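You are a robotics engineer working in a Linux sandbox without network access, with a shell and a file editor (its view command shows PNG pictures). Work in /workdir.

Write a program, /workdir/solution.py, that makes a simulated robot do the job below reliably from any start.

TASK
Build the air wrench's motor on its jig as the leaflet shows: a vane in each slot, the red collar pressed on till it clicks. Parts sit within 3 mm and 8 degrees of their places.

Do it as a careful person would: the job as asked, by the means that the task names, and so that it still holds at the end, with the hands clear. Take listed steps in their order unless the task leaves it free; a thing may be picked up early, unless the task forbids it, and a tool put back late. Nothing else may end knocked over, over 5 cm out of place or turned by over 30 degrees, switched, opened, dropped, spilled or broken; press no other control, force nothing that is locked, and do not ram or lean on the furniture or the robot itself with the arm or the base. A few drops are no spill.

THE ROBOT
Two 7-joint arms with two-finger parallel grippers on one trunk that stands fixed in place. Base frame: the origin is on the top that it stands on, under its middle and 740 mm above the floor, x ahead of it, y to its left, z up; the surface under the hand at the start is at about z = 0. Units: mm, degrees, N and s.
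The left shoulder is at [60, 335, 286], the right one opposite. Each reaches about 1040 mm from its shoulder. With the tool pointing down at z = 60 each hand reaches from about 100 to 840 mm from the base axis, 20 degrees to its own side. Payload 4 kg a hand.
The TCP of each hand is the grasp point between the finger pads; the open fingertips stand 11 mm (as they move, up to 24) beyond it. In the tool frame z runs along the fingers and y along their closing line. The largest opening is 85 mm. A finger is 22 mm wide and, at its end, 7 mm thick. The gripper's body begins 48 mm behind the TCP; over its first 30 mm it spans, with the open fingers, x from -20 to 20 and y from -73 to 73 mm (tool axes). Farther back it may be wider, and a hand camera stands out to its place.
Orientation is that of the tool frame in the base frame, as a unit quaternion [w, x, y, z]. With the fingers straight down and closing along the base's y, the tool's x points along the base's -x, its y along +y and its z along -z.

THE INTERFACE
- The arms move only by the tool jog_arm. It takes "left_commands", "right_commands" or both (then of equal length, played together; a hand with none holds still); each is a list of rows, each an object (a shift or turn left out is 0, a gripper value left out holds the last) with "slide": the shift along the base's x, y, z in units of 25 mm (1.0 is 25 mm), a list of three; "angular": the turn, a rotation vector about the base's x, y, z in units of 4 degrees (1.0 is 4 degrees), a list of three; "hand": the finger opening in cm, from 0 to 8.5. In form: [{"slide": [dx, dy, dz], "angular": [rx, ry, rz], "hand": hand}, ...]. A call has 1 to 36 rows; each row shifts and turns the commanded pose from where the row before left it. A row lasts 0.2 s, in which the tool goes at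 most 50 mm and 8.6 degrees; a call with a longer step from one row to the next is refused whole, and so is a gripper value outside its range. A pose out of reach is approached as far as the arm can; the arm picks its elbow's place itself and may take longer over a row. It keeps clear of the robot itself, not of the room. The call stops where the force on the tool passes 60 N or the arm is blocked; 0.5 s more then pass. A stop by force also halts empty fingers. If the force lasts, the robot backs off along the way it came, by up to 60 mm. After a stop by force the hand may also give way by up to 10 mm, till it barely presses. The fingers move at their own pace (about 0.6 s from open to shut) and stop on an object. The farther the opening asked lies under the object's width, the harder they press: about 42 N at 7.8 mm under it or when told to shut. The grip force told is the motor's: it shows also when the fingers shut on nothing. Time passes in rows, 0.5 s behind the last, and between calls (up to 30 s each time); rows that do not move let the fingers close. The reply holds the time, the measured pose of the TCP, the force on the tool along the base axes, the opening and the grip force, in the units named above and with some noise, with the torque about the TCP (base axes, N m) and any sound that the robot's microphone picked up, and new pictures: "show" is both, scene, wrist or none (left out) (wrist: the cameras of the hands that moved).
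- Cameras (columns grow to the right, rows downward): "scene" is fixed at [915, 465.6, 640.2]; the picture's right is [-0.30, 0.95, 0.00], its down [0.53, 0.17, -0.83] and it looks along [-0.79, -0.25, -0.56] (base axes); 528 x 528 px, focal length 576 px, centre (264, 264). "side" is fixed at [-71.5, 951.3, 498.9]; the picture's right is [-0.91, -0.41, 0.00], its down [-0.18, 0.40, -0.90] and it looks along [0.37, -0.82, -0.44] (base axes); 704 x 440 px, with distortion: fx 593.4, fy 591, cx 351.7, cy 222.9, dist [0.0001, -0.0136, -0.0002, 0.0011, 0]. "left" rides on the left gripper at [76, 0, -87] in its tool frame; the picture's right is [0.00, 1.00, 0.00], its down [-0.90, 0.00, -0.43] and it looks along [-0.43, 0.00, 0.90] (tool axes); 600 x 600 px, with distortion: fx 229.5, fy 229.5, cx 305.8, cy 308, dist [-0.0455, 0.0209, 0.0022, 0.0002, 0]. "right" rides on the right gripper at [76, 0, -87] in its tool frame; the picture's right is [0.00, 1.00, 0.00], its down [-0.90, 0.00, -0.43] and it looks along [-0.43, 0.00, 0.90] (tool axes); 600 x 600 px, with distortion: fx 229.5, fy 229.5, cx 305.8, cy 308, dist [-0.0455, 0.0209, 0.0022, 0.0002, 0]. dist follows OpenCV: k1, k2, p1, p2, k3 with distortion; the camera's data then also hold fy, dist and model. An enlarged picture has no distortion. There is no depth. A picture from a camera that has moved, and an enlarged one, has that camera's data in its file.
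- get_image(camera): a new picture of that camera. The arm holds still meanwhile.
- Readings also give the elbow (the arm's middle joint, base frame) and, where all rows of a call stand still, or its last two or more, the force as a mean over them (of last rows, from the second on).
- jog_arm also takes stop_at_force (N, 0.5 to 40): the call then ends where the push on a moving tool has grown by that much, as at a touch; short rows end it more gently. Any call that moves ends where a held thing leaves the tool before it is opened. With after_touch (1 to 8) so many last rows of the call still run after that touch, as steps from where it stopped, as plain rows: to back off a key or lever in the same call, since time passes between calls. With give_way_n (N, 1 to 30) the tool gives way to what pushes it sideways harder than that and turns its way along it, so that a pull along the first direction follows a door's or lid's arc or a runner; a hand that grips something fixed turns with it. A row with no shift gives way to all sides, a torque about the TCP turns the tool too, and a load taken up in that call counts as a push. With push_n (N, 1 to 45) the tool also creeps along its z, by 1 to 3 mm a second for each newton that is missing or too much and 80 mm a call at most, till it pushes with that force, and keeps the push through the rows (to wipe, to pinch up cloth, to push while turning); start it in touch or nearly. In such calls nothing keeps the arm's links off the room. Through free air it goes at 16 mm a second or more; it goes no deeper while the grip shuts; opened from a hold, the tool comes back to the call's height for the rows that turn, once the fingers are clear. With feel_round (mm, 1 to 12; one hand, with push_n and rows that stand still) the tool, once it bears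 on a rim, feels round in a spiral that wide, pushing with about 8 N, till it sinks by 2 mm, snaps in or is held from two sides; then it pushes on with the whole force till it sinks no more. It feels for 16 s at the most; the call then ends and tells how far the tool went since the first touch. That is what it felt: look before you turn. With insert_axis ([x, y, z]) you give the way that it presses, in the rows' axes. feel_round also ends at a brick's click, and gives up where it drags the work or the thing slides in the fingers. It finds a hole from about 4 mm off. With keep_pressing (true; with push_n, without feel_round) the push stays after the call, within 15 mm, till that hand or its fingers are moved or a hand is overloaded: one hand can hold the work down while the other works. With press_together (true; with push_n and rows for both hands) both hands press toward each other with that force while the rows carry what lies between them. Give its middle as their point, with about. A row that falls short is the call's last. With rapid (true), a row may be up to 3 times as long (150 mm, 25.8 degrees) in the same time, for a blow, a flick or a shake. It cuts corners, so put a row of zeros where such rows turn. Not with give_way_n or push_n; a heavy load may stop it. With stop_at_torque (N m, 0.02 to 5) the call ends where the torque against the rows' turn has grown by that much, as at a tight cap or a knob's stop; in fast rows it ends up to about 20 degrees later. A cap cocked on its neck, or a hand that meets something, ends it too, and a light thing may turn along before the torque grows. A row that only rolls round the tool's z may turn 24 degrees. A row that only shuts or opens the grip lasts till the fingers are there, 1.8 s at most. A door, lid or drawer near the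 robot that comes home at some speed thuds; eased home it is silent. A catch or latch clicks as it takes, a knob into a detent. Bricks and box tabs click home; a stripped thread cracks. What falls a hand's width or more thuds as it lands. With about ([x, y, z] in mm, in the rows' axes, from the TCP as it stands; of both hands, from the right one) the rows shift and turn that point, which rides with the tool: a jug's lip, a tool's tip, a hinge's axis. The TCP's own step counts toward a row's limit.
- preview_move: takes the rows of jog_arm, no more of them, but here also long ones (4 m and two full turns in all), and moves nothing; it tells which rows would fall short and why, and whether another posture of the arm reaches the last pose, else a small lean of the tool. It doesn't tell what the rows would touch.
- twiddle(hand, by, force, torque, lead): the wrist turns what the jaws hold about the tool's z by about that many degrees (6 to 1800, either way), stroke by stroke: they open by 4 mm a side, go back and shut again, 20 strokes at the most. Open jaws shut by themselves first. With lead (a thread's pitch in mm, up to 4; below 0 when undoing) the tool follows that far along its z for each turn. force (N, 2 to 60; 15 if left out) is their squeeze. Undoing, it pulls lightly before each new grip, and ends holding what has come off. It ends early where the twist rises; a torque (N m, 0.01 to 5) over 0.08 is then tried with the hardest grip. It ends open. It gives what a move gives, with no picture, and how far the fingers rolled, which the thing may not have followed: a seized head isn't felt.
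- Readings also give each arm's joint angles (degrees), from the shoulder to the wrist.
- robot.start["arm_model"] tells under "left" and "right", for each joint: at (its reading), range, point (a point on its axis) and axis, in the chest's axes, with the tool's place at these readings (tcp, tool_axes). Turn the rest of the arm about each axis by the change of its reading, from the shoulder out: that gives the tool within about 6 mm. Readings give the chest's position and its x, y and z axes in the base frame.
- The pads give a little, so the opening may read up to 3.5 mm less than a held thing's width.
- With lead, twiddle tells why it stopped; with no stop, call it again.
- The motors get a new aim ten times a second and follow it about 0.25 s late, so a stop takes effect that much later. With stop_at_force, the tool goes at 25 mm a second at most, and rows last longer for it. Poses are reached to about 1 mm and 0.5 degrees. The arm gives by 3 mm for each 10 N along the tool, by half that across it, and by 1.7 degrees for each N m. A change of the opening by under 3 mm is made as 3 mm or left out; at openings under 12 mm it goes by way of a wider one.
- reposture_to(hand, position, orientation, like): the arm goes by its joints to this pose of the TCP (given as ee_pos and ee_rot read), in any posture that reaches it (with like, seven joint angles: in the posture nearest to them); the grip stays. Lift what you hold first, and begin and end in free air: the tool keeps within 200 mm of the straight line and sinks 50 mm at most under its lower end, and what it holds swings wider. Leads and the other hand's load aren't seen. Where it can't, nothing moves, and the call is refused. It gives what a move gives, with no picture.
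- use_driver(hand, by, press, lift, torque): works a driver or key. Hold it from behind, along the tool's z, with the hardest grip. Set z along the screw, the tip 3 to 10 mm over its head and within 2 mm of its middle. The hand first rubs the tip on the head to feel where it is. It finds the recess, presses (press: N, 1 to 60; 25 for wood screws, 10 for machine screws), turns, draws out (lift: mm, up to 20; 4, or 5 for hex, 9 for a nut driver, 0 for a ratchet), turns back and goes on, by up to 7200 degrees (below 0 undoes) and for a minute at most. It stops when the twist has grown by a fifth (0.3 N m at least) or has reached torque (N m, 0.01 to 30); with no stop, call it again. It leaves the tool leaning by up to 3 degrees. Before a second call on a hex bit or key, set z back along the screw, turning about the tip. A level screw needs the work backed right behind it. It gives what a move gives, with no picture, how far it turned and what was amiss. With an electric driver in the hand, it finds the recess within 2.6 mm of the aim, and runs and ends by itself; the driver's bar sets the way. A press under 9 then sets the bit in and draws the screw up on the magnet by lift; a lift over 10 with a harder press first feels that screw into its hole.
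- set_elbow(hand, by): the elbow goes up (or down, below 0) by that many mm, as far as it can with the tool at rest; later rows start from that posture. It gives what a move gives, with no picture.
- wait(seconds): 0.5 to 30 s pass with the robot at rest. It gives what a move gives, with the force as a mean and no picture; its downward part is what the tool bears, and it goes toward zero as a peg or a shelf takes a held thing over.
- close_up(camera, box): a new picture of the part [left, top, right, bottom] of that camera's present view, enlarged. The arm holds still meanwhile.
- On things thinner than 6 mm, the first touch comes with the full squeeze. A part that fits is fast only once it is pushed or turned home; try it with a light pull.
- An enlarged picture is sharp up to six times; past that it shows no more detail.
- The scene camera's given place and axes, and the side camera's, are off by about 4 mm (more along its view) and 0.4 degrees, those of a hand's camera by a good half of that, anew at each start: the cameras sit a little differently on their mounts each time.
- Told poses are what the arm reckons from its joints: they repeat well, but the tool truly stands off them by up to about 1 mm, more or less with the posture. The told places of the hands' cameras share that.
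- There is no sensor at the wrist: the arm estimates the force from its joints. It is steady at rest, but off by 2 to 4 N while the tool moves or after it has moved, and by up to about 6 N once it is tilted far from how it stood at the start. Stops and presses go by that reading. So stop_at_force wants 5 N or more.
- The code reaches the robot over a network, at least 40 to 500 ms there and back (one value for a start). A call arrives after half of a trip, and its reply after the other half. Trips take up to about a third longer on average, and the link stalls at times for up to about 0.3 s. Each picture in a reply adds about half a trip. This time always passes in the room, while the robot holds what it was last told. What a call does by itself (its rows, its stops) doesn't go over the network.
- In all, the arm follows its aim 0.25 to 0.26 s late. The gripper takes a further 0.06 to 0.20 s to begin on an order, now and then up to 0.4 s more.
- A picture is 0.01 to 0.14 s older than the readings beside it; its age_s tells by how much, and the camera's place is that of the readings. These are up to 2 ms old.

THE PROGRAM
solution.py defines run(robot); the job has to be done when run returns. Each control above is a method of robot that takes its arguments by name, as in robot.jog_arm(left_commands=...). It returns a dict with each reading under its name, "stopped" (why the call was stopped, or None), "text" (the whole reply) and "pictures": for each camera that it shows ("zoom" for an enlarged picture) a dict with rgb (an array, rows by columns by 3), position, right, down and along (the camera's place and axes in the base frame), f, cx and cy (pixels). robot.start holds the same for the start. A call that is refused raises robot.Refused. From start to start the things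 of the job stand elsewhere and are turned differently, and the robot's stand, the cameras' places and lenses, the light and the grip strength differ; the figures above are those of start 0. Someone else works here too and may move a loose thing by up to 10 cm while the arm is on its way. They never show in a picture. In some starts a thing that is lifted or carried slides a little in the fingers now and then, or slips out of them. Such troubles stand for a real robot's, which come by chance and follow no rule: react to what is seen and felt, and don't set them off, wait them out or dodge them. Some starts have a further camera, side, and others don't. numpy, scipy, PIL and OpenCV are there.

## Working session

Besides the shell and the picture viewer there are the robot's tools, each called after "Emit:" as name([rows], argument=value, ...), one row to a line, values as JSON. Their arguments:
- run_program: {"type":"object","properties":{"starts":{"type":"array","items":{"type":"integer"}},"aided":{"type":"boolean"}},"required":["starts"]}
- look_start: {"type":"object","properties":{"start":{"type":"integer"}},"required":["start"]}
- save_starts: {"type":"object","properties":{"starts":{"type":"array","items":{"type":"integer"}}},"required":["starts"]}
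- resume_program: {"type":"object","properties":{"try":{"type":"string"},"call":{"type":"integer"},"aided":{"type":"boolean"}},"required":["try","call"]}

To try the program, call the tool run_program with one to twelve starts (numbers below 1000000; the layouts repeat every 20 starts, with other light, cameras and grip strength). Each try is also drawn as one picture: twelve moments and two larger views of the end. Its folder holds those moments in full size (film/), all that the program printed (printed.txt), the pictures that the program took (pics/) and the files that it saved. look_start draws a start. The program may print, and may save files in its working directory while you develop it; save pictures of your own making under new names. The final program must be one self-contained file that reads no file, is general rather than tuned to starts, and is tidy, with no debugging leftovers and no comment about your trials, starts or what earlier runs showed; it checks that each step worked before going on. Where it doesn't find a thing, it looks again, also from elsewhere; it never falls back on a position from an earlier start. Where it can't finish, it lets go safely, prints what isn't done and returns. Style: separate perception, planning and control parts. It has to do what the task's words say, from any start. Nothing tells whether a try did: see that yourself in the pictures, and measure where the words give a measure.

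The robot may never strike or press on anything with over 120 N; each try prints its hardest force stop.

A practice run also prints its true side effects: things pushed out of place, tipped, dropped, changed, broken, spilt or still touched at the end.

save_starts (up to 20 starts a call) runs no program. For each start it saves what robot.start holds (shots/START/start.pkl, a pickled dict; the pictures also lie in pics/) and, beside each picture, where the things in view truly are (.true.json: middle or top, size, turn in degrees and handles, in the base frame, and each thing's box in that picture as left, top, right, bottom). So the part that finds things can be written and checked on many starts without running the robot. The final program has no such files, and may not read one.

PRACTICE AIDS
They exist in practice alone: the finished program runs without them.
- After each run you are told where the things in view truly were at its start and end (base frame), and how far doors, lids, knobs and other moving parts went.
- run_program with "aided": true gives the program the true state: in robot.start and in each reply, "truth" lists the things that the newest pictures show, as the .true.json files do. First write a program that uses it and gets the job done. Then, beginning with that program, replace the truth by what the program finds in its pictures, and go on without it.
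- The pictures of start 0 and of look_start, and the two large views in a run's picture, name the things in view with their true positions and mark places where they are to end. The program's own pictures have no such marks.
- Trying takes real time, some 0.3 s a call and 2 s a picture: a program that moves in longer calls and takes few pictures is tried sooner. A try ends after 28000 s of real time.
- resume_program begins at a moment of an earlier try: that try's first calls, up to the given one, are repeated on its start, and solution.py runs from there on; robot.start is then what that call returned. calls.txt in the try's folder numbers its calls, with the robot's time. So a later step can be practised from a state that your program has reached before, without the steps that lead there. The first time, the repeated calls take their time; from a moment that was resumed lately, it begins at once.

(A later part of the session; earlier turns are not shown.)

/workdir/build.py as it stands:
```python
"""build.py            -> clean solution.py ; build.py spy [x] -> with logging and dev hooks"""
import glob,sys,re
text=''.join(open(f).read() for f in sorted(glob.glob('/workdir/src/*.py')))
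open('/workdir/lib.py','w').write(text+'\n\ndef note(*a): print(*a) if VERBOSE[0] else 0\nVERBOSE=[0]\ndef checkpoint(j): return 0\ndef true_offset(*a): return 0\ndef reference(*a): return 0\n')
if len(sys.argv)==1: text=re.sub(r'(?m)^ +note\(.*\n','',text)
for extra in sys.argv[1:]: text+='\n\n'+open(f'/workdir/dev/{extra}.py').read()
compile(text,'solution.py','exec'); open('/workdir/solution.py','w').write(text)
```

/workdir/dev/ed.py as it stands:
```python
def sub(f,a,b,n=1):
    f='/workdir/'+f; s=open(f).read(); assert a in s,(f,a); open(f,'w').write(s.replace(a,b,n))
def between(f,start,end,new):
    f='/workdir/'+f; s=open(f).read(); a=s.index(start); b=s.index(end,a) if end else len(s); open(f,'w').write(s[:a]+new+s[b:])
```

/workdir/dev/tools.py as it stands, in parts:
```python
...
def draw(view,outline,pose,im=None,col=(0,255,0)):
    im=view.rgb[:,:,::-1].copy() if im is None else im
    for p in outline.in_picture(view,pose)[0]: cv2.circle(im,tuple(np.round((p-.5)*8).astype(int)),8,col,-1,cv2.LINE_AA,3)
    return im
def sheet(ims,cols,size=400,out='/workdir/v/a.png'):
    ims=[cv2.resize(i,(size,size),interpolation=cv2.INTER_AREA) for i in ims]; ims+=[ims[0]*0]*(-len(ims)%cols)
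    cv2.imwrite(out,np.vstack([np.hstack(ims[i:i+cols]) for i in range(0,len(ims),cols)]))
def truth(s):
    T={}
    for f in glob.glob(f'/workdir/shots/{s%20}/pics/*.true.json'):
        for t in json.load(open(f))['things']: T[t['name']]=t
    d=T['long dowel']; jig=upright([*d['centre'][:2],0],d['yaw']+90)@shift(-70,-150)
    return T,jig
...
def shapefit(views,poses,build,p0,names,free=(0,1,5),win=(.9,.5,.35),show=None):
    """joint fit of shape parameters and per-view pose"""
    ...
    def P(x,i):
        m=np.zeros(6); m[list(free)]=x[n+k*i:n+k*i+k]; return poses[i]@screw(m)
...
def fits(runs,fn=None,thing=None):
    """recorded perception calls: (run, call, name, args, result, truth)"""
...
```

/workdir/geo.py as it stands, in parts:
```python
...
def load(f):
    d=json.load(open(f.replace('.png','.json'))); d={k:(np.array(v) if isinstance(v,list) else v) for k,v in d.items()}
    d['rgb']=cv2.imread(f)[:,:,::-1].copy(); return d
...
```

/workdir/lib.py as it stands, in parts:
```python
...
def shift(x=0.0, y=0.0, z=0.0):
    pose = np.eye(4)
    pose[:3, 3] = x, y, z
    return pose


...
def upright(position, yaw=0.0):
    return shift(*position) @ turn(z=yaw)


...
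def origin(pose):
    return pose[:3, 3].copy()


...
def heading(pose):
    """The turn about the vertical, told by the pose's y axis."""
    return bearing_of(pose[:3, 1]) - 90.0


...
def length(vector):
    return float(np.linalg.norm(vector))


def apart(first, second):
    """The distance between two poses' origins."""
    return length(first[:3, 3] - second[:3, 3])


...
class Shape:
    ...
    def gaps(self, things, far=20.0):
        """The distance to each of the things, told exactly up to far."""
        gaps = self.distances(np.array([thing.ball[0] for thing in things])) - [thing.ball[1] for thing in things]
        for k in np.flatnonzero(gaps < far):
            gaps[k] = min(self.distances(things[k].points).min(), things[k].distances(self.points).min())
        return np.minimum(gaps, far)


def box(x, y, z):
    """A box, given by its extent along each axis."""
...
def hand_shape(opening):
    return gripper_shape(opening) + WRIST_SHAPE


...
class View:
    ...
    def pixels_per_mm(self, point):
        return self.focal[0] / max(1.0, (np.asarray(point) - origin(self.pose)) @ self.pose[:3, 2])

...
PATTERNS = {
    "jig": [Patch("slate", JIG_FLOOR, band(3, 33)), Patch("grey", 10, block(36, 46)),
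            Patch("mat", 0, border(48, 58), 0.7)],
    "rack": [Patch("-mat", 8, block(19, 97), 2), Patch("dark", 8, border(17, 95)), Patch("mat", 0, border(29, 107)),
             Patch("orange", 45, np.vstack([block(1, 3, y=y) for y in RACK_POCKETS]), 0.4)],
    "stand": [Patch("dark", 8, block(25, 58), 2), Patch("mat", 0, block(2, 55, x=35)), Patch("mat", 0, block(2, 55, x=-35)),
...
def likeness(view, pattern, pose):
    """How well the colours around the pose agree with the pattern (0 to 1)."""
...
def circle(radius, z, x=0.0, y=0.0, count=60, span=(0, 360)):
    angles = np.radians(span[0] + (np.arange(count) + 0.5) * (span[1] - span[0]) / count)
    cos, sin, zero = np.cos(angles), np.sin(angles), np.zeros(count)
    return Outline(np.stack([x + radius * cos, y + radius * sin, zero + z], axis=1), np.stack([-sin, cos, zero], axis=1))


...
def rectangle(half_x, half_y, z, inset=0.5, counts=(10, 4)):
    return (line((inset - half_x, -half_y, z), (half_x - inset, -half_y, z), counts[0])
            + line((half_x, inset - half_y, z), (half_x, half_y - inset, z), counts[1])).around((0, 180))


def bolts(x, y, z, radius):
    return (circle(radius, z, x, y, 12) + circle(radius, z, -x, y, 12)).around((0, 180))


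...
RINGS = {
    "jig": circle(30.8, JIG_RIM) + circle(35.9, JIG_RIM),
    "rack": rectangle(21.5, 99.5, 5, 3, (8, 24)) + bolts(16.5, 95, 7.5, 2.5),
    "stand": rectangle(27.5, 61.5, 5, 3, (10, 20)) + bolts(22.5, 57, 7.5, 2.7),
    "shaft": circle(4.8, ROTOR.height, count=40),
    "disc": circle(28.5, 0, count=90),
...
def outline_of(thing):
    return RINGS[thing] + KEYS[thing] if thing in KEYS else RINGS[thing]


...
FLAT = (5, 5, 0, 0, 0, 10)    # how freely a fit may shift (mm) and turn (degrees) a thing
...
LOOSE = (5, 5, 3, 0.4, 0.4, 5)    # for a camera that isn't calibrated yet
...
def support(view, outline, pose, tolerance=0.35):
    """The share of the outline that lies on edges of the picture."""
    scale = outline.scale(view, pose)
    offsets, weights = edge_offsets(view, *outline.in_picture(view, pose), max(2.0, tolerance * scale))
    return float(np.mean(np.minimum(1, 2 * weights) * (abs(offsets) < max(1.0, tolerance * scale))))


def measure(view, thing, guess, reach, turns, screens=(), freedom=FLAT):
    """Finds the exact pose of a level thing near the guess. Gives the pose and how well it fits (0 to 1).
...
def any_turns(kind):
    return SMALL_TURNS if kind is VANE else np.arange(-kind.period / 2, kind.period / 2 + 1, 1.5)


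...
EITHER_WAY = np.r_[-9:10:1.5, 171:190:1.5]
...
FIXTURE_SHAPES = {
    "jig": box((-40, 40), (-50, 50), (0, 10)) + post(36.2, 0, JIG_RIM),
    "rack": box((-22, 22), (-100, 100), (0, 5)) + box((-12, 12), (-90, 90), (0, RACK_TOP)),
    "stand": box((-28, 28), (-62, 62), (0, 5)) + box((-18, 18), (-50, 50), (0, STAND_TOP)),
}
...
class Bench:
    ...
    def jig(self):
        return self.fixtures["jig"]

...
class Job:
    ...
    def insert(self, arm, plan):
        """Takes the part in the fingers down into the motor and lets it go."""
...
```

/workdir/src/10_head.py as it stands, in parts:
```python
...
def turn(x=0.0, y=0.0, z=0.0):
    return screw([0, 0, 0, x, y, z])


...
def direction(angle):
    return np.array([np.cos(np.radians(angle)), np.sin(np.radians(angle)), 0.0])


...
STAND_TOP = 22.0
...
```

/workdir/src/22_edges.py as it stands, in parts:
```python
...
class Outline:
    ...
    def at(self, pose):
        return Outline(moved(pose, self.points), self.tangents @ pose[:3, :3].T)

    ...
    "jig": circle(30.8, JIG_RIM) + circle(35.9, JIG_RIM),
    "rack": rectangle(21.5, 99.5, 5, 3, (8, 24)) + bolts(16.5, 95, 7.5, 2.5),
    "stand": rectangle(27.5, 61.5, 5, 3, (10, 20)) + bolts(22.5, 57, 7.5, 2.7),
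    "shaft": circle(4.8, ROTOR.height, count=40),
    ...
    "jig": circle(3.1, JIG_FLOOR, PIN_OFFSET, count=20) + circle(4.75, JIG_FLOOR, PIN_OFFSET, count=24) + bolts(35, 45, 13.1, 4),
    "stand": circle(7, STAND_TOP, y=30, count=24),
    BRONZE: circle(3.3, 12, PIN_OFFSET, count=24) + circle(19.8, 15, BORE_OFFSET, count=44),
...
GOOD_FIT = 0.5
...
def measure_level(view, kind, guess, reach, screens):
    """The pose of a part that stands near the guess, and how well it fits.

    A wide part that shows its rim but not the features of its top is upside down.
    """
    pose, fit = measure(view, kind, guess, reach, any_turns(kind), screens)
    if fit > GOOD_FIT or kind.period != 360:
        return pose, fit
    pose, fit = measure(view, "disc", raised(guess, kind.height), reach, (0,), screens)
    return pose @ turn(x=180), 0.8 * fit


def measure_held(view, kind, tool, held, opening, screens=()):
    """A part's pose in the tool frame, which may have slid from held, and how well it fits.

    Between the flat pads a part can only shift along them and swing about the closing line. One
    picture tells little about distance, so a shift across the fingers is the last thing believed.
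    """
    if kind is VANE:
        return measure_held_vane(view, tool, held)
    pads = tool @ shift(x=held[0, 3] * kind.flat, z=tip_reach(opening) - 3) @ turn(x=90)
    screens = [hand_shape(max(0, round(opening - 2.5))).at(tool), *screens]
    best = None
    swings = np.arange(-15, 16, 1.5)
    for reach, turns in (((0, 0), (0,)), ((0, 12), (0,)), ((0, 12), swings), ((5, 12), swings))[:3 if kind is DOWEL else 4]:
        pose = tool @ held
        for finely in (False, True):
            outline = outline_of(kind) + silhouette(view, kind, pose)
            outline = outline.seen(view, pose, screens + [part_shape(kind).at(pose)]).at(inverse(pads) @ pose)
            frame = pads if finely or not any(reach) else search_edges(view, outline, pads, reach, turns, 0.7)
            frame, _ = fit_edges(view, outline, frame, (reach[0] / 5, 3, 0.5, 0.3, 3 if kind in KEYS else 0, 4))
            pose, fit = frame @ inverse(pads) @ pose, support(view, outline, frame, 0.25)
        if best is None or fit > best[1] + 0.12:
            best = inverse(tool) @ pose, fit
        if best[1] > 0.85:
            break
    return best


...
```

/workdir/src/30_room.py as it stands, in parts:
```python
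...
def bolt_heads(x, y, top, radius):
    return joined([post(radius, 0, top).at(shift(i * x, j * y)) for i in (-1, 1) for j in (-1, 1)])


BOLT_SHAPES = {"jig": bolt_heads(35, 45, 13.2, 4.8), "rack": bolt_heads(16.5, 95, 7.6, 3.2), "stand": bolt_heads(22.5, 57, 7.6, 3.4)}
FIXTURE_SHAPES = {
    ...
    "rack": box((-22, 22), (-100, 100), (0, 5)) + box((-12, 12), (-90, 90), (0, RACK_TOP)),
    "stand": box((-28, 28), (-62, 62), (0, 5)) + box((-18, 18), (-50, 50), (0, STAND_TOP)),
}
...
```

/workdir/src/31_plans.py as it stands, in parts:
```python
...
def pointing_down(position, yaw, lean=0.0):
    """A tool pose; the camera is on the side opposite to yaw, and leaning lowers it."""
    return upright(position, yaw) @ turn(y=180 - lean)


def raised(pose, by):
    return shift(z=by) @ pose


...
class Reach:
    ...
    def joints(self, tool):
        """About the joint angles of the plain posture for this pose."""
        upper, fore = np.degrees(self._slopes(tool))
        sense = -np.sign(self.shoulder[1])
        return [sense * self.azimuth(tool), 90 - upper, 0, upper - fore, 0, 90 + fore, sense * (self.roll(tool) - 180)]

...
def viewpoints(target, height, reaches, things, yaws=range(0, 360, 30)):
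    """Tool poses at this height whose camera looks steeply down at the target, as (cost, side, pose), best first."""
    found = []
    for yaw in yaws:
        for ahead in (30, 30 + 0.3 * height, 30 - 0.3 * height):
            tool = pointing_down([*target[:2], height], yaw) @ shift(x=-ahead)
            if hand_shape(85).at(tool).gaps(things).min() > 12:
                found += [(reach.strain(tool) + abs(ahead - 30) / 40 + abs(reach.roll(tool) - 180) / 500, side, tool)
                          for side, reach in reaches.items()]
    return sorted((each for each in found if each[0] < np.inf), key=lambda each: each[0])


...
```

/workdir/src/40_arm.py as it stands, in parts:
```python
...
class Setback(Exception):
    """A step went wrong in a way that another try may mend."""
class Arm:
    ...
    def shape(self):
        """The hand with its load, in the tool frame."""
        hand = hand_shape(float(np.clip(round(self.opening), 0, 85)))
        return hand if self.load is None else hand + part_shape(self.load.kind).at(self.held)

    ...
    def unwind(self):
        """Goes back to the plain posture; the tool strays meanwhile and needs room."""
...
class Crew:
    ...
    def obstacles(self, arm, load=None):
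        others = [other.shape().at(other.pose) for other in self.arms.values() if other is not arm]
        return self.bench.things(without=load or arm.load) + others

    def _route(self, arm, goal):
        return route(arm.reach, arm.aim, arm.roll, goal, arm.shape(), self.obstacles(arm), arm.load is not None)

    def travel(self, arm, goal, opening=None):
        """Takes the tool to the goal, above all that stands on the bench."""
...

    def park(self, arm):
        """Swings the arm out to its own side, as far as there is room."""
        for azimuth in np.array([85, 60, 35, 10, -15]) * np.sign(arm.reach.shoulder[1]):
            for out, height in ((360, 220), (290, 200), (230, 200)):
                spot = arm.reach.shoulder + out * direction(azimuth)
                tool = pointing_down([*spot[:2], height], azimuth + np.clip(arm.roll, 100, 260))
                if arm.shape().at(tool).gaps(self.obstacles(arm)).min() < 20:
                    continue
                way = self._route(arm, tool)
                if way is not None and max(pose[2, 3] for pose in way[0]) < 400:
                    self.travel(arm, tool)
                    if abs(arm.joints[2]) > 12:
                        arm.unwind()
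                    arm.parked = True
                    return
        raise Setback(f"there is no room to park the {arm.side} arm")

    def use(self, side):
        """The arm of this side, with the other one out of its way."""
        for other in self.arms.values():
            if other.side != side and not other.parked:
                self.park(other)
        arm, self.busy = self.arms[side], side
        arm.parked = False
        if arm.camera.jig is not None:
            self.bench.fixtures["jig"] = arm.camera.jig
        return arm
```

```bash
cd /workdir && cat runs/036_start12/log.txt | cut -c1-200 | head -30; cat dev/plan_test.py | head -50; ls runs/036_start12 runs/036_start12/film
```

```text
  #1 t2.2 l n7   [309.5, -68.4, 319.7] F [1.1, -0.3, -0.6] g 0.0 w 85.3 q [57, 22, -1, 76, 0, 81, 122]  
  #2 get_image ['pics/002_left.png']
  #3 t4.6 r n5   [309.6, -487.6, 320.0] F [0.4, -0.7, -0.2] g 0.1 w 85.3 q [19, -4, 49, 107, 3, 76, -151]  
  #4 get_image ['pics/004_right.png']
  #5 close_up ['pics/005_zoom.png']
recognise jig 0.68 [ 310.   -175.05    0.  ] [ 308.17 -176.31    0.  ] 45 fit 0.9 colours 0.8
leaflet 0.77 [533.69  27.97   0.  ] 42.9
  #7 t10.8 r n10   [91.9, -693.9, 220.9] F [-0.9, -1.2, 0.9] g 0.1 w 85.3 q [-39, 20, 60, 110, -19, 62, -58]  
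  #8 t15.1 reposture_to  [92.5, -694.2, 220.4] q [-82, 14, 3, 108, -1, 58, -79] 
  #10 t17.7 l n6   [333.4, -178.6, 149.4] F [0.5, -0.3, -0.7] g 0.1 w 85.3 q [60, 44, -2, 70, 2, 66, 122]  
  #11 get_image ['pics/013_left.png']
  #12 close_up ['pics/014_zoom.png']
cal [ 308.19 -176.47   -3.63] 44.91 0.95
  #14 t22.3 l n11   [315.0, -152.3, 149.6] F [0.6, -1.2, 0.2] g 0.1 w 85.3 q [72, 40, 18, 79, -13, 63, 52]  
  #15 close_up ['pics/018_zoom.png']
cal [ 310.46 -173.79   -3.72] 44.88 0.93
  #17 t26.4 l n11   [285.9, -166.0, 150.1] F [1.4, -0.2, -0.9] g 0.0 w 85.3 q [86, 43, 38, 80, -28, 66, -20]  
  #18 close_up ['pics/021_zoom.png']
cal [ 307.9  -170.8    -3.95] 44.89 0.98
  #20 t30.5 l n11   [294.1, -196.9, 150.0] F [-1.0, 0.7, -1.3] g 0.0 w 85.3 q [92, 52, 56, 72, -43, 76, -93]  
  #21 t32.6 set_elbow 47.1 [294.1, -196.8, 150.1] q [79, 45, 26, 72, -19, 68, -108] 
  #22 close_up ['pics/027_zoom.png']
cal [ 304.75 -173.1    -3.7 ] 44.92 0.95
CAL left [ 2.83  1.21 -3.66] [ 0.09 -0.01 -0.03] [ 307.53 -173.77    0.  ]
  #24 t37.2 l n13   [208.7, -74.3, 290.4] F [-0.5, -0.8, -2.1] g 0.0 w 85.3 q [71, 18, 2, 88, -1, 74, -24]  
  #25 get_image ['pics/030_left.png']
hunches [('stand', 0.83, 225.0, 7.0), ('beari', 0.82, 291.0, -269.0), ('rotor', 0.45, 241.0, -149.0), ('bronz', 0.29, 353.0, -43.0), ('cylin', 0.23, 393.0, -139.0), ('colla', 0.18, 291.0, -365.0), ('r
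  #26 close_up ['pics/031_zoom.png']
recognise stand 0.83 [224.71   7.44   0.  ] [226.31   7.19   0.  ] 45 fit 0.46 colours 0.92
  #27 close_up ['pics/033_zoom.png']
import sys; sys.path.insert(0,'/workdir/dev')
from tools import *
N={DOWEL:'long dowel',BRONZE:'bronze end plate',ROTOR:'slotted rotor',CYLINDER:'motor cylinder',ALLOY:'alloy end plate',BEARING:'rotor bearing',COLLAR:'snap collar'}
reaches={'left':Reach([60,330,286]),'right':Reach([60,-330,286])}
def bench_of(s):
    T,jig=truth(s); b=Bench([r.shoulder for r in reaches.values()])
    L=T['leaflet']
    b.fixtures=dict(jig=jig,leaflet=upright([*L['centre'][:2],0],L['yaw']+90)@shift(-96.5))
    b.enter('rack',jig@shift(-45,-195)); b.enter('stand',jig@shift(70,180))
    for p in b.parts:
        if p.kind not in (VANE,DOWEL):
            t=T[N[p.kind]]; p.pose=upright([*t['centre'][:2],0],t['yaw']+90)
            if t['tilt']>45: p.pose=upright([*t['centre'][:2],16.5],t['yaw'])@turn(y=90)@shift(z=-40)
    return b
def text(b,p,t):
    if t is None: return 'NONE'
    body=hand_shape(t.grasp.width)+part_shape(p.kind).at(t.grasp.held); r=reaches[t.side]
    ok=route(r,raised(t.grasp.tool,20),r.roll(t.grasp.tool),raised(t.place,14),body,b.things(p),True)
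    return f"{t.side[0]}{t.cost:.0f}"+(f"/l{180-tilt_of(t.grasp.tool):.0f},{180-tilt_of(t.place):.0f}" if tilt_of(t.grasp.tool)<179 else '')+('B' if t.goal[2,3]<13 or tilt_of(t.goal)>3 else '')+(f"t{tilt_of(t.goal):.0f}" if tilt_of(t.goal)>3 else '')+('^' if t.goal[2,3]>70 and p.kind is VANE else '')+('e' if t.grasp.width==p.kind.height else '')+('' if ok else '/NOROUTE')
if __name__=='__main__':
  mode=sys.argv[1]
  for s in map(int,sys.argv[2:]):
    b=bench_of(s); side=None; out=[]; t0=time.time(); rng=np.random.default_rng(s)
    for p in b.parts:
        if mode=='plain':
            t=Planner(b,p,reaches,side,[]).from_bench(); out.append(p.kind.name[:4]+':'+text(b,p,t)); side=t.side if t else side
        elif p.kind.name.startswith(mode) and p.angle in (0,30):
            home=p.pose
            for k in range(10):
                while True:
                    at=origin(blend(home,b.jig,rng.random()))+rng.normal(size=3)*25
                    pose=upright([*at[:2],0],rng.uniform(0,360))@turn(y=180 if p.kind.flat and k%2 else 90)@turn(z=90*(p.kind is VANE and k%3>0))@shift(z=-p.kind.height/2)
                    p.pose=raised(pose,-part_shape(p.kind).at(pose).bottom)
                    if part_shape(p.kind).at(p.pose).gaps(b.things(p)).min()>0: break
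                t=Planner(b,p,reaches,side,[]).from_bench(); out.append(text(b,p,t)+(f'(gap{part_shape(p.kind).at(p.pose).gaps(b.things(p)).min():.0f})' if t is None else ''))
        p.pose=b.seat(p); p.built=True
    print(s,' '.join(out),f'{time.time()-t0:.0f}s',flush=True)
runs/036_start12:
calls.txt
film
film.png
fits.pkl
log.txt
pics
printed.txt
solution.py

runs/036_start12/film:
00_0s.png
01_6s.png
02_15s.png
03_22s.png
04_27s.png
05_33s.png
06_33s.png
07_38s.png
08_44s.png
09_49s.png
10_54s.png
11_55s.png
```

View /workdir/runs/036_start12/pics/000_scene.png

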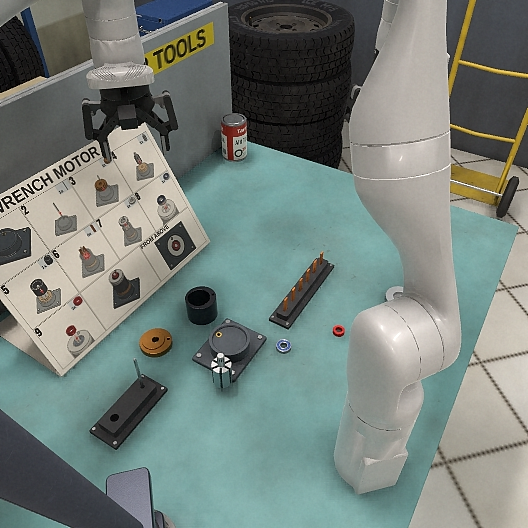

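```bash
cd /workdir && tail -n +31 runs/036_start12/log.txt | cut -c1-200 | grep -v close_up; python3 - <<'E'
import sys; sys.path.insert(0,'/workdir/dev')
from tools import *
st=pickle.load(open('shots/12/start.pkl','rb'))
print(st['arm_model']['left']['point'][1],st['arm_model']['right']['point'][1],st['chest position'],st['left_ee_pos'],st['right_ee_pos'],list(st['pictures']))
ims=[cv2.imread(f) for f in sorted(glob.glob('runs/036_start12/pics/*_left.png'))[-1:]+sorted(glob.glob('runs/036_start12/film/*.png'))[-1:]+glob.glob('shots/12/pics/*side.png')]
sheet(ims,len(ims),600)
E
```

```text
recognise bearing 0.82 [ 290.71 -268.56    0.  ] [ 290.36 -268.44    0.  ] 0 fit 1.0 colours 1.0
recognise rotor 0.45 [ 240.71 -148.56    0.  ] [ 241.1  -148.29    0.  ] 45 fit 1.0 colours 0.36
recognise bronze end plate 0.29 [352.71 -42.56   0.  ] [351.64 -46.54   0.  ] -93 fit 0.99 colours 0.25
recognise cylinder 0.23 [ 392.71 -138.56    0.  ] [ 397.87 -139.01    0.  ] -104 fit 0.19 colours 0.18
recognise collar 0.18 [ 290.71 -364.56    0.  ] [ 299.33 -371.11    0.  ] 0 fit 0.41 colours 0.61
recognise alloy end plate 0.12 [ 250.71 -146.56    0.  ] [ 249.28 -151.51    0.  ] -176 fit 0.13 colours 0.1
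recognise stand 0.11 [ 414.71 -134.56    0.  ] [ 421.75 -142.63    0.  ] 47 fit 0.06 colours 0.08
recognise cylinder 0.1 [234.71 -42.56   0.  ] [243.93 -34.47   0.  ] -72 fit 0.16 colours 0.05
  #36 t49.2 l n18   [-8.9, 143.1, 449.0] F [1.2, 0.3, -1.1] g 0.1 w 85.3 q [78, -16, -20, 92, -5, 103, -53]  
  #37 t51.1 l n5   [-8.1, 142.7, 289.9] F [-1.1, 0.4, -0.3] g 0.1 w 85.3 q [79, -15, -22, 121, -6, 73, -54]  
  #38 get_image ['pics/046_left.png']
hunches [('alloy', 0.14, -183.0, 263.0), ('alloy', 0.13, -233.0, 215.0), ('cylin', 0.12, 177.0, 45.0), ('cylin', 0.12, -117.0, -11.0), ('stand', 0.11, 179.0, 7.0), ('stand', 0.1, 225.0, 51.0)]
recognise alloy end plate 0.14 [-183.45  262.78    0.  ] [-193.43  265.66    0.  ] -9 fit 0.09 colours 0.12
recognise alloy end plate 0.13 [-233.45  214.78    0.  ] [-240.77  218.47    0.  ] -66 fit 0.09 colours 0.16
recognise cylinder 0.12 [176.55  44.78   0.  ] [185.94  37.04   0.  ] -95 fit 0.29 colours 0.1
recognise stand 0.11 [178.55   6.78   0.  ] [178.79   6.28   0.  ] -45 fit 0.13 colours 0.1
recognise stand 0.1 [224.55  50.78   0.  ] [222.33  53.62   0.  ] -216 fit 0.09 colours 0.1
[63.5, 334.1, 0.0] [61.0, -335.3, 0.0] [-0.1, 0.0, 285.9] [539.0, -68.5, 289.6] [469.9, -487.6, 300.1] ['scene', 'right', 'left', 'side']
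```

View /workdir/v/a.png

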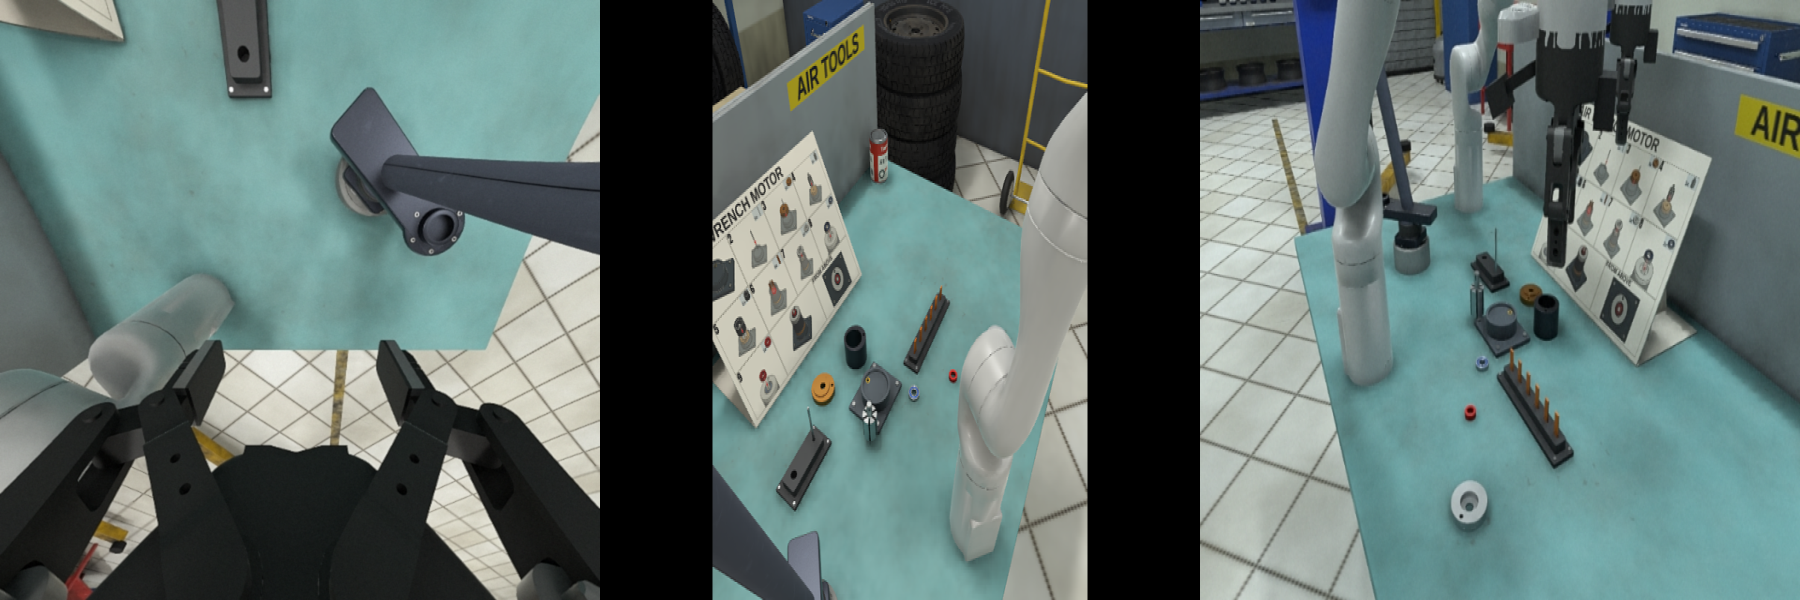

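```bash
cd /workdir && cat > /tmp/t.py <<'E'
import sys; sys.path.insert(0,'/workdir/dev')
from tools import *
import lib,collections
S=collections.defaultdict(list); ims=[]
for run,n,name,args,res,tr in fits('03[56]','recognise'):
    view,h,scr=args; thing=h.thing
    turns = EITHER_WAY if thing in FIXTURE_SHAPES else any_turns(thing)
    pose, fit = measure(view, thing, h.pose, 10, turns, scr, LOOSE if thing == "jig" else FLAT)
    col=likeness(view,PATTERNS[thing],upright([*origin(pose)[:2],0],heading(pose)))
    s=int(run.split('start')[1]); T,jig=truth(s)
    if isinstance(thing,str): true=apart(upright([*origin(pose)[:2],0]),jig@{'jig':shift(),'rack':shift(-45,-195),'stand':shift(70,180)}[thing])<12
    else: true=any(thing.name.split()[0] in t['name'] and length((t['centre']-origin(pose))[:2])<8 for t in tr)
    S[getattr(thing,'name',thing),bool(true)].append((round(fit,2),round(col,2)))
    if true and fit<.62: ims.append(draw(view,outline_of(thing),pose)); print(run,n,getattr(thing,'name',thing),round(fit,2),'rings %.2f'%support(view,RINGS[thing],pose),'px/mm %.1f'%view.pixels_per_mm(origin(pose)),'range %.0f'%apart(view.pose,pose))
for k,v in sorted(S.items()): print(k,len(v),sorted(v)[:5] if k[1] else sorted(v)[-3:])
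sheet(ims[:8],4,450)
E
python3 /tmp/t.py
```

```text
035_start3 29 stand 0.58 rings 0.79 px/mm 3.4 range 401
035_start5 30 bronze end plate 0.49 rings 0.83 px/mm 2.9 range 474
035_start5 32 cylinder 0.59 rings 0.63 px/mm 3.3 range 426
035_start5 33 bearing 0.29 rings 0.29 px/mm 5.1 range 448
035_start6 28 cylinder 0.43 rings 0.98 px/mm 3.7 range 398
035_start6 31 collar 0.47 rings 0.47 px/mm 5.1 range 452
035_start7 26 stand 0.58 rings 0.74 px/mm 3.4 range 400
035_start7 30 cylinder 0.23 rings 0.24 px/mm 4.0 range 393
035_start8 25 stand 0.57 rings 0.57 px/mm 3.3 range 385
035_start8 35 cylinder 0.53 rings 1.00 px/mm 3.7 range 382
035_start9 31 cylinder 0.54 rings 0.92 px/mm 3.5 range 409
035_start9 36 cylinder 0.53 rings 0.73 px/mm 3.2 range 432
036_start10 29 cylinder 0.46 rings 0.92 px/mm 3.8 range 383
036_start11 32 cylinder 0.62 rings 0.93 px/mm 4.1 range 400
036_start11 61 cylinder 0.55 rings 1.00 px/mm 4.3 range 412
036_start12 26 stand 0.42 rings 0.78 px/mm 3.4 range 407
036_start12 31 collar 0.41 rings 0.41 px/mm 5.1 range 453
036_start13 27 stand 0.38 rings 0.80 px/mm 3.4 range 403
036_start13 35 stand 0.58 rings 0.58 px/mm 3.2 range 430
036_start14 27 stand 0.58 rings 0.75 px/mm 3.4 range 400
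036_start18 30 cylinder 0.59 rings 0.59 px/mm 3.9 range 443
('alloy end plate', False) 8 [(0.2, 0.06), (0.22, 0.04), (0.22, 0.23)]
('alloy end plate', True) 11 [(0.79, 0.83), (0.82, 0.86), (0.84, 0.15), (0.87, 0.76), (0.89, 0.91)]
('bearing', False) 3 [(0.15, 0.03), (0.19, 0.02), (0.21, 0.08)]
('bearing', True) 13 [(0.29, 0.3), (0.78, 0.87), (0.85, 1.0), (0.88, 0.93), (0.9, 1.0)]
('bronze end plate', False) 1 [(0.1, 0.12)]
('bronze end plate', True) 13 [(0.49, 0.91), (0.68, 0.93), (0.85, 0.91), (0.85, 0.95), (0.9, 0.93)]
('collar', False) 1 [(0.46, 0.76)]
('collar', True) 13 [(0.41, 0.61), (0.47, 0.64), (0.71, 0.71), (0.74, 0.97), (0.83, 0.91)]
('cylinder', False) 4 [(0.23, 0.32), (0.25, 0.21), (0.27, 0.1)]
('cylinder', True) 16 [(0.23, 0.08), (0.43, 0.57), (0.46, 0.03), (0.53, 0.37), (0.53, 0.42)]
('jig', True) 12 [(0.89, 0.79), (0.9, 0.8), (0.95, 0.91), (0.96, 0.77), (0.96, 0.8)]
('rack', True) 11 [(0.65, 0.88), (0.67, 0.87), (0.68, 0.87), (0.69, 0.86), (0.69, 0.88)]
('rotor', False) 50 [(0.35, 0.09), (0.36, 0.09), (0.36, 0.33)]
('rotor', True) 11 [(0.63, 0.51), (0.72, 0.45), (0.74, 0.55), (0.75, 0.6), (0.8, 0.66)]
('stand', False) 3 [(0.05, 0.07), (0.11, 0.1), (0.12, 0.1)]
('stand', True) 13 [(0.38, 0.92), (0.42, 0.91), (0.57, 0.95), (0.58, 0.92), (0.58, 0.93)]
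```

View /workdir/v/a.png

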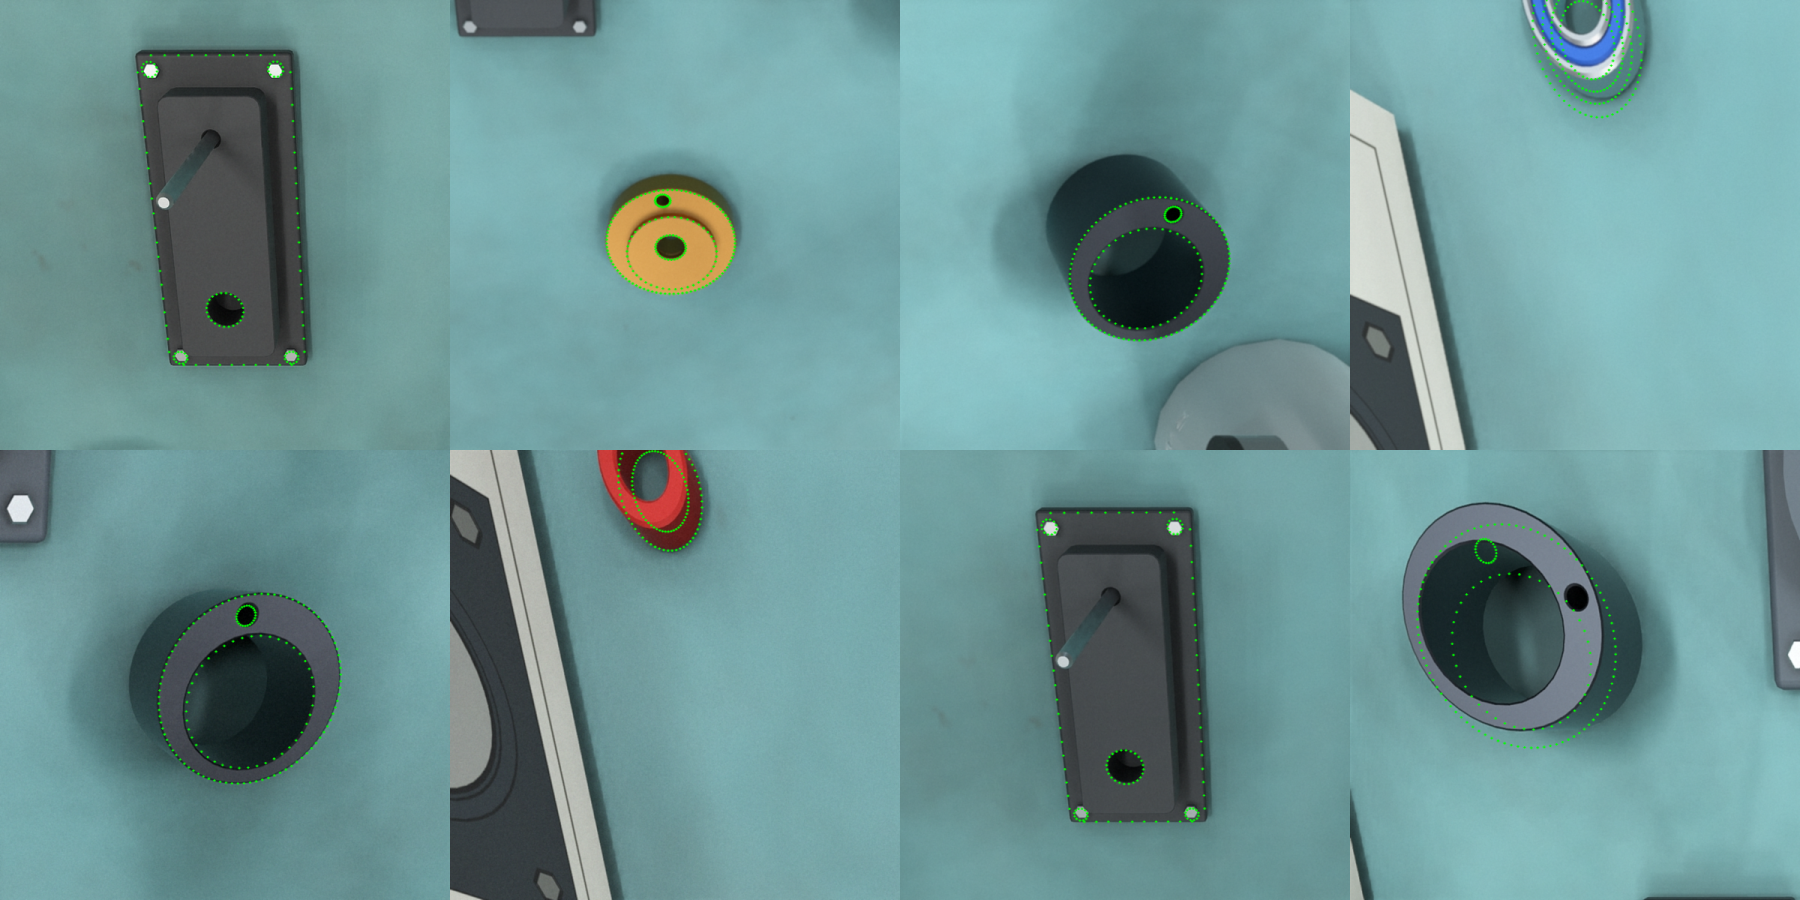

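```bash
cd /workdir && cat > /tmp/t.py <<'E'
import sys; sys.path.insert(0,'/workdir/dev')
from tools import *
for thing in ('stand','rack'):
    V=[];P=[]
    for run,n,name,args,res,tr in fits('03[56]','recognise',thing):
        view,h,scr=args
        pose, fit = measure(view, thing, h.pose, 10, EITHER_WAY, scr)
        if likeness(view,PATTERNS[thing],pose)>.8: V.append(view);P.append(pose)
    if thing=='stand':
        ims=shapefit(V,P,lambda a,b,z,bx,by,bz,br,r,hz,hy: rectangle(a,b,z,3,(10,20))+bolts(bx,by,bz,br)+circle(r,hz,y=hy,count=24),[27.5,61.5,5,22.5,57,7.5,2.7,7,22,30],'a b z bx by bz br r hz hy')
    else: shapefit(V,P,lambda a,b,z,bx,by,bz,br: rectangle(a,b,z,3,(8,24))+bolts(bx,by,bz,br),[21.5,99.5,5,16.5,95,7.5,2.5],'a b z bx by bz br')
E
python3 /tmp/t.py | sed 's/  */ /g' | awk '/^{/{print; next}{printf "%s ", $NF}'
```

```text
{'a': 27.51, 'b': 61.33, 'z': 6.71, 'bx': 22.07, 'by': 56.13, 'bz': 8.28, 'br': 2.44, 'r': 6.83, 'hz': 21.76, 'hy': 30.11}
0.98 0.97 0.98 0.83 0.93 0.99 0.98 0.99 0.86 0.98 0.99 {'a': 21.6, 'b': 99.92, 'z': 4.87, 'bx': 16.29, 'by': 94.49, 'bz': 6.47, 'br': 2.46}
0.97 0.96 0.96 0.96 0.96 0.96 0.92 0.97 0.96 0.94 0.95 
```

```bash
cd /workdir && python3 - <<'E'
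import sys; sys.path.insert(0,'dev')
from ed import *
sub('src/22_edges.py','rectangle(21.5, 99.5, 5, 3, (8, 24)) + bolts(16.5, 95, 7.5, 2.5)','rectangle(21.6, 99.9, 4.9, 3, (8, 24)) + bolts(16.3, 94.5, 6.5, 2.45)')
sub('src/22_edges.py','rectangle(27.5, 61.5, 5, 3, (10, 20)) + bolts(22.5, 57, 7.5, 2.7)','rectangle(27.5, 61.3, 6.7, 3, (10, 20)) + bolts(22.1, 56.1, 8.3, 2.45)')
sub('src/22_edges.py','circle(7, STAND_TOP, y=30, count=24)','circle(6.85, STAND_TOP - 0.2, y=30.1, count=24)')
sub('src/30_room.py','"rack": bolt_heads(16.5, 95, 7.6, 3.2), "stand": bolt_heads(22.5, 57, 7.6, 3.4)','"rack": bolt_heads(16.3, 94.5, 7, 3.2), "stand": bolt_heads(22.1, 56.1, 8.8, 3.4)')
sub('src/30_room.py','box((-28, 28), (-62, 62), (0, 5))','box((-28, 28), (-62, 62), (0, 6.5))')
between('src/22_edges.py','    pose, fit = measure(view, kind, guess, reach, any_turns(kind), screens)\n    if fit > GOOD_FIT or','\n\ndef measure_held(','''    pose, fit = measure(view, kind, guess, reach, any_turns(kind), screens)
    if fit > GOOD_FIT or kind.period != 360:
        return pose, fit
    rim, rim_fit = measure(view, "disc", raised(guess, kind.height), reach, (0,), screens)
    return pose if fit > 0.4 else rim @ turn(x=180), 0.8 * rim_fit
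''')
sub('src/31_plans.py','''            if hand_shape(85).at(tool).gaps(things).min() > 12:
                found +=''','''            if hand_shape(85).at(tool).gaps(things, far=40).min() > 30:
                found +=''')
between('src/40_arm.py','    def park(self, arm):','    def use(','''    def park(self, arm):
        """Swings the arm out to its own side, as far as there is room; by a low way, if there is one."""
        azimuths = np.array([85, 60, 35, 10, -15, -35]) * np.sign(arm.reach.shoulder[1])
        for ceiling, azimuth, (out, height) in product((400, np.inf), azimuths, ((360, 220), (290, 200), (230, 200))):
            spot = arm.reach.shoulder + out * direction(azimuth)
            tool = pointing_down([*spot[:2], height], azimuth + np.clip(arm.roll, 100, 260))
            way = self._route(arm, tool) if arm.shape().at(tool).gaps(self.obstacles(arm)).min() >= 20 else None
            if way is not None and max(pose[2, 3] for pose in way[0]) < ceiling:
                self.travel(arm, tool)
                if abs(arm.joints[2]) > 12:
                    arm.unwind()
                arm.parked = True
                return
        raise Setback(f"there is no room to park the {arm.side} arm")

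''')
E
python3 build.py spy
```

```text
(no output)
```

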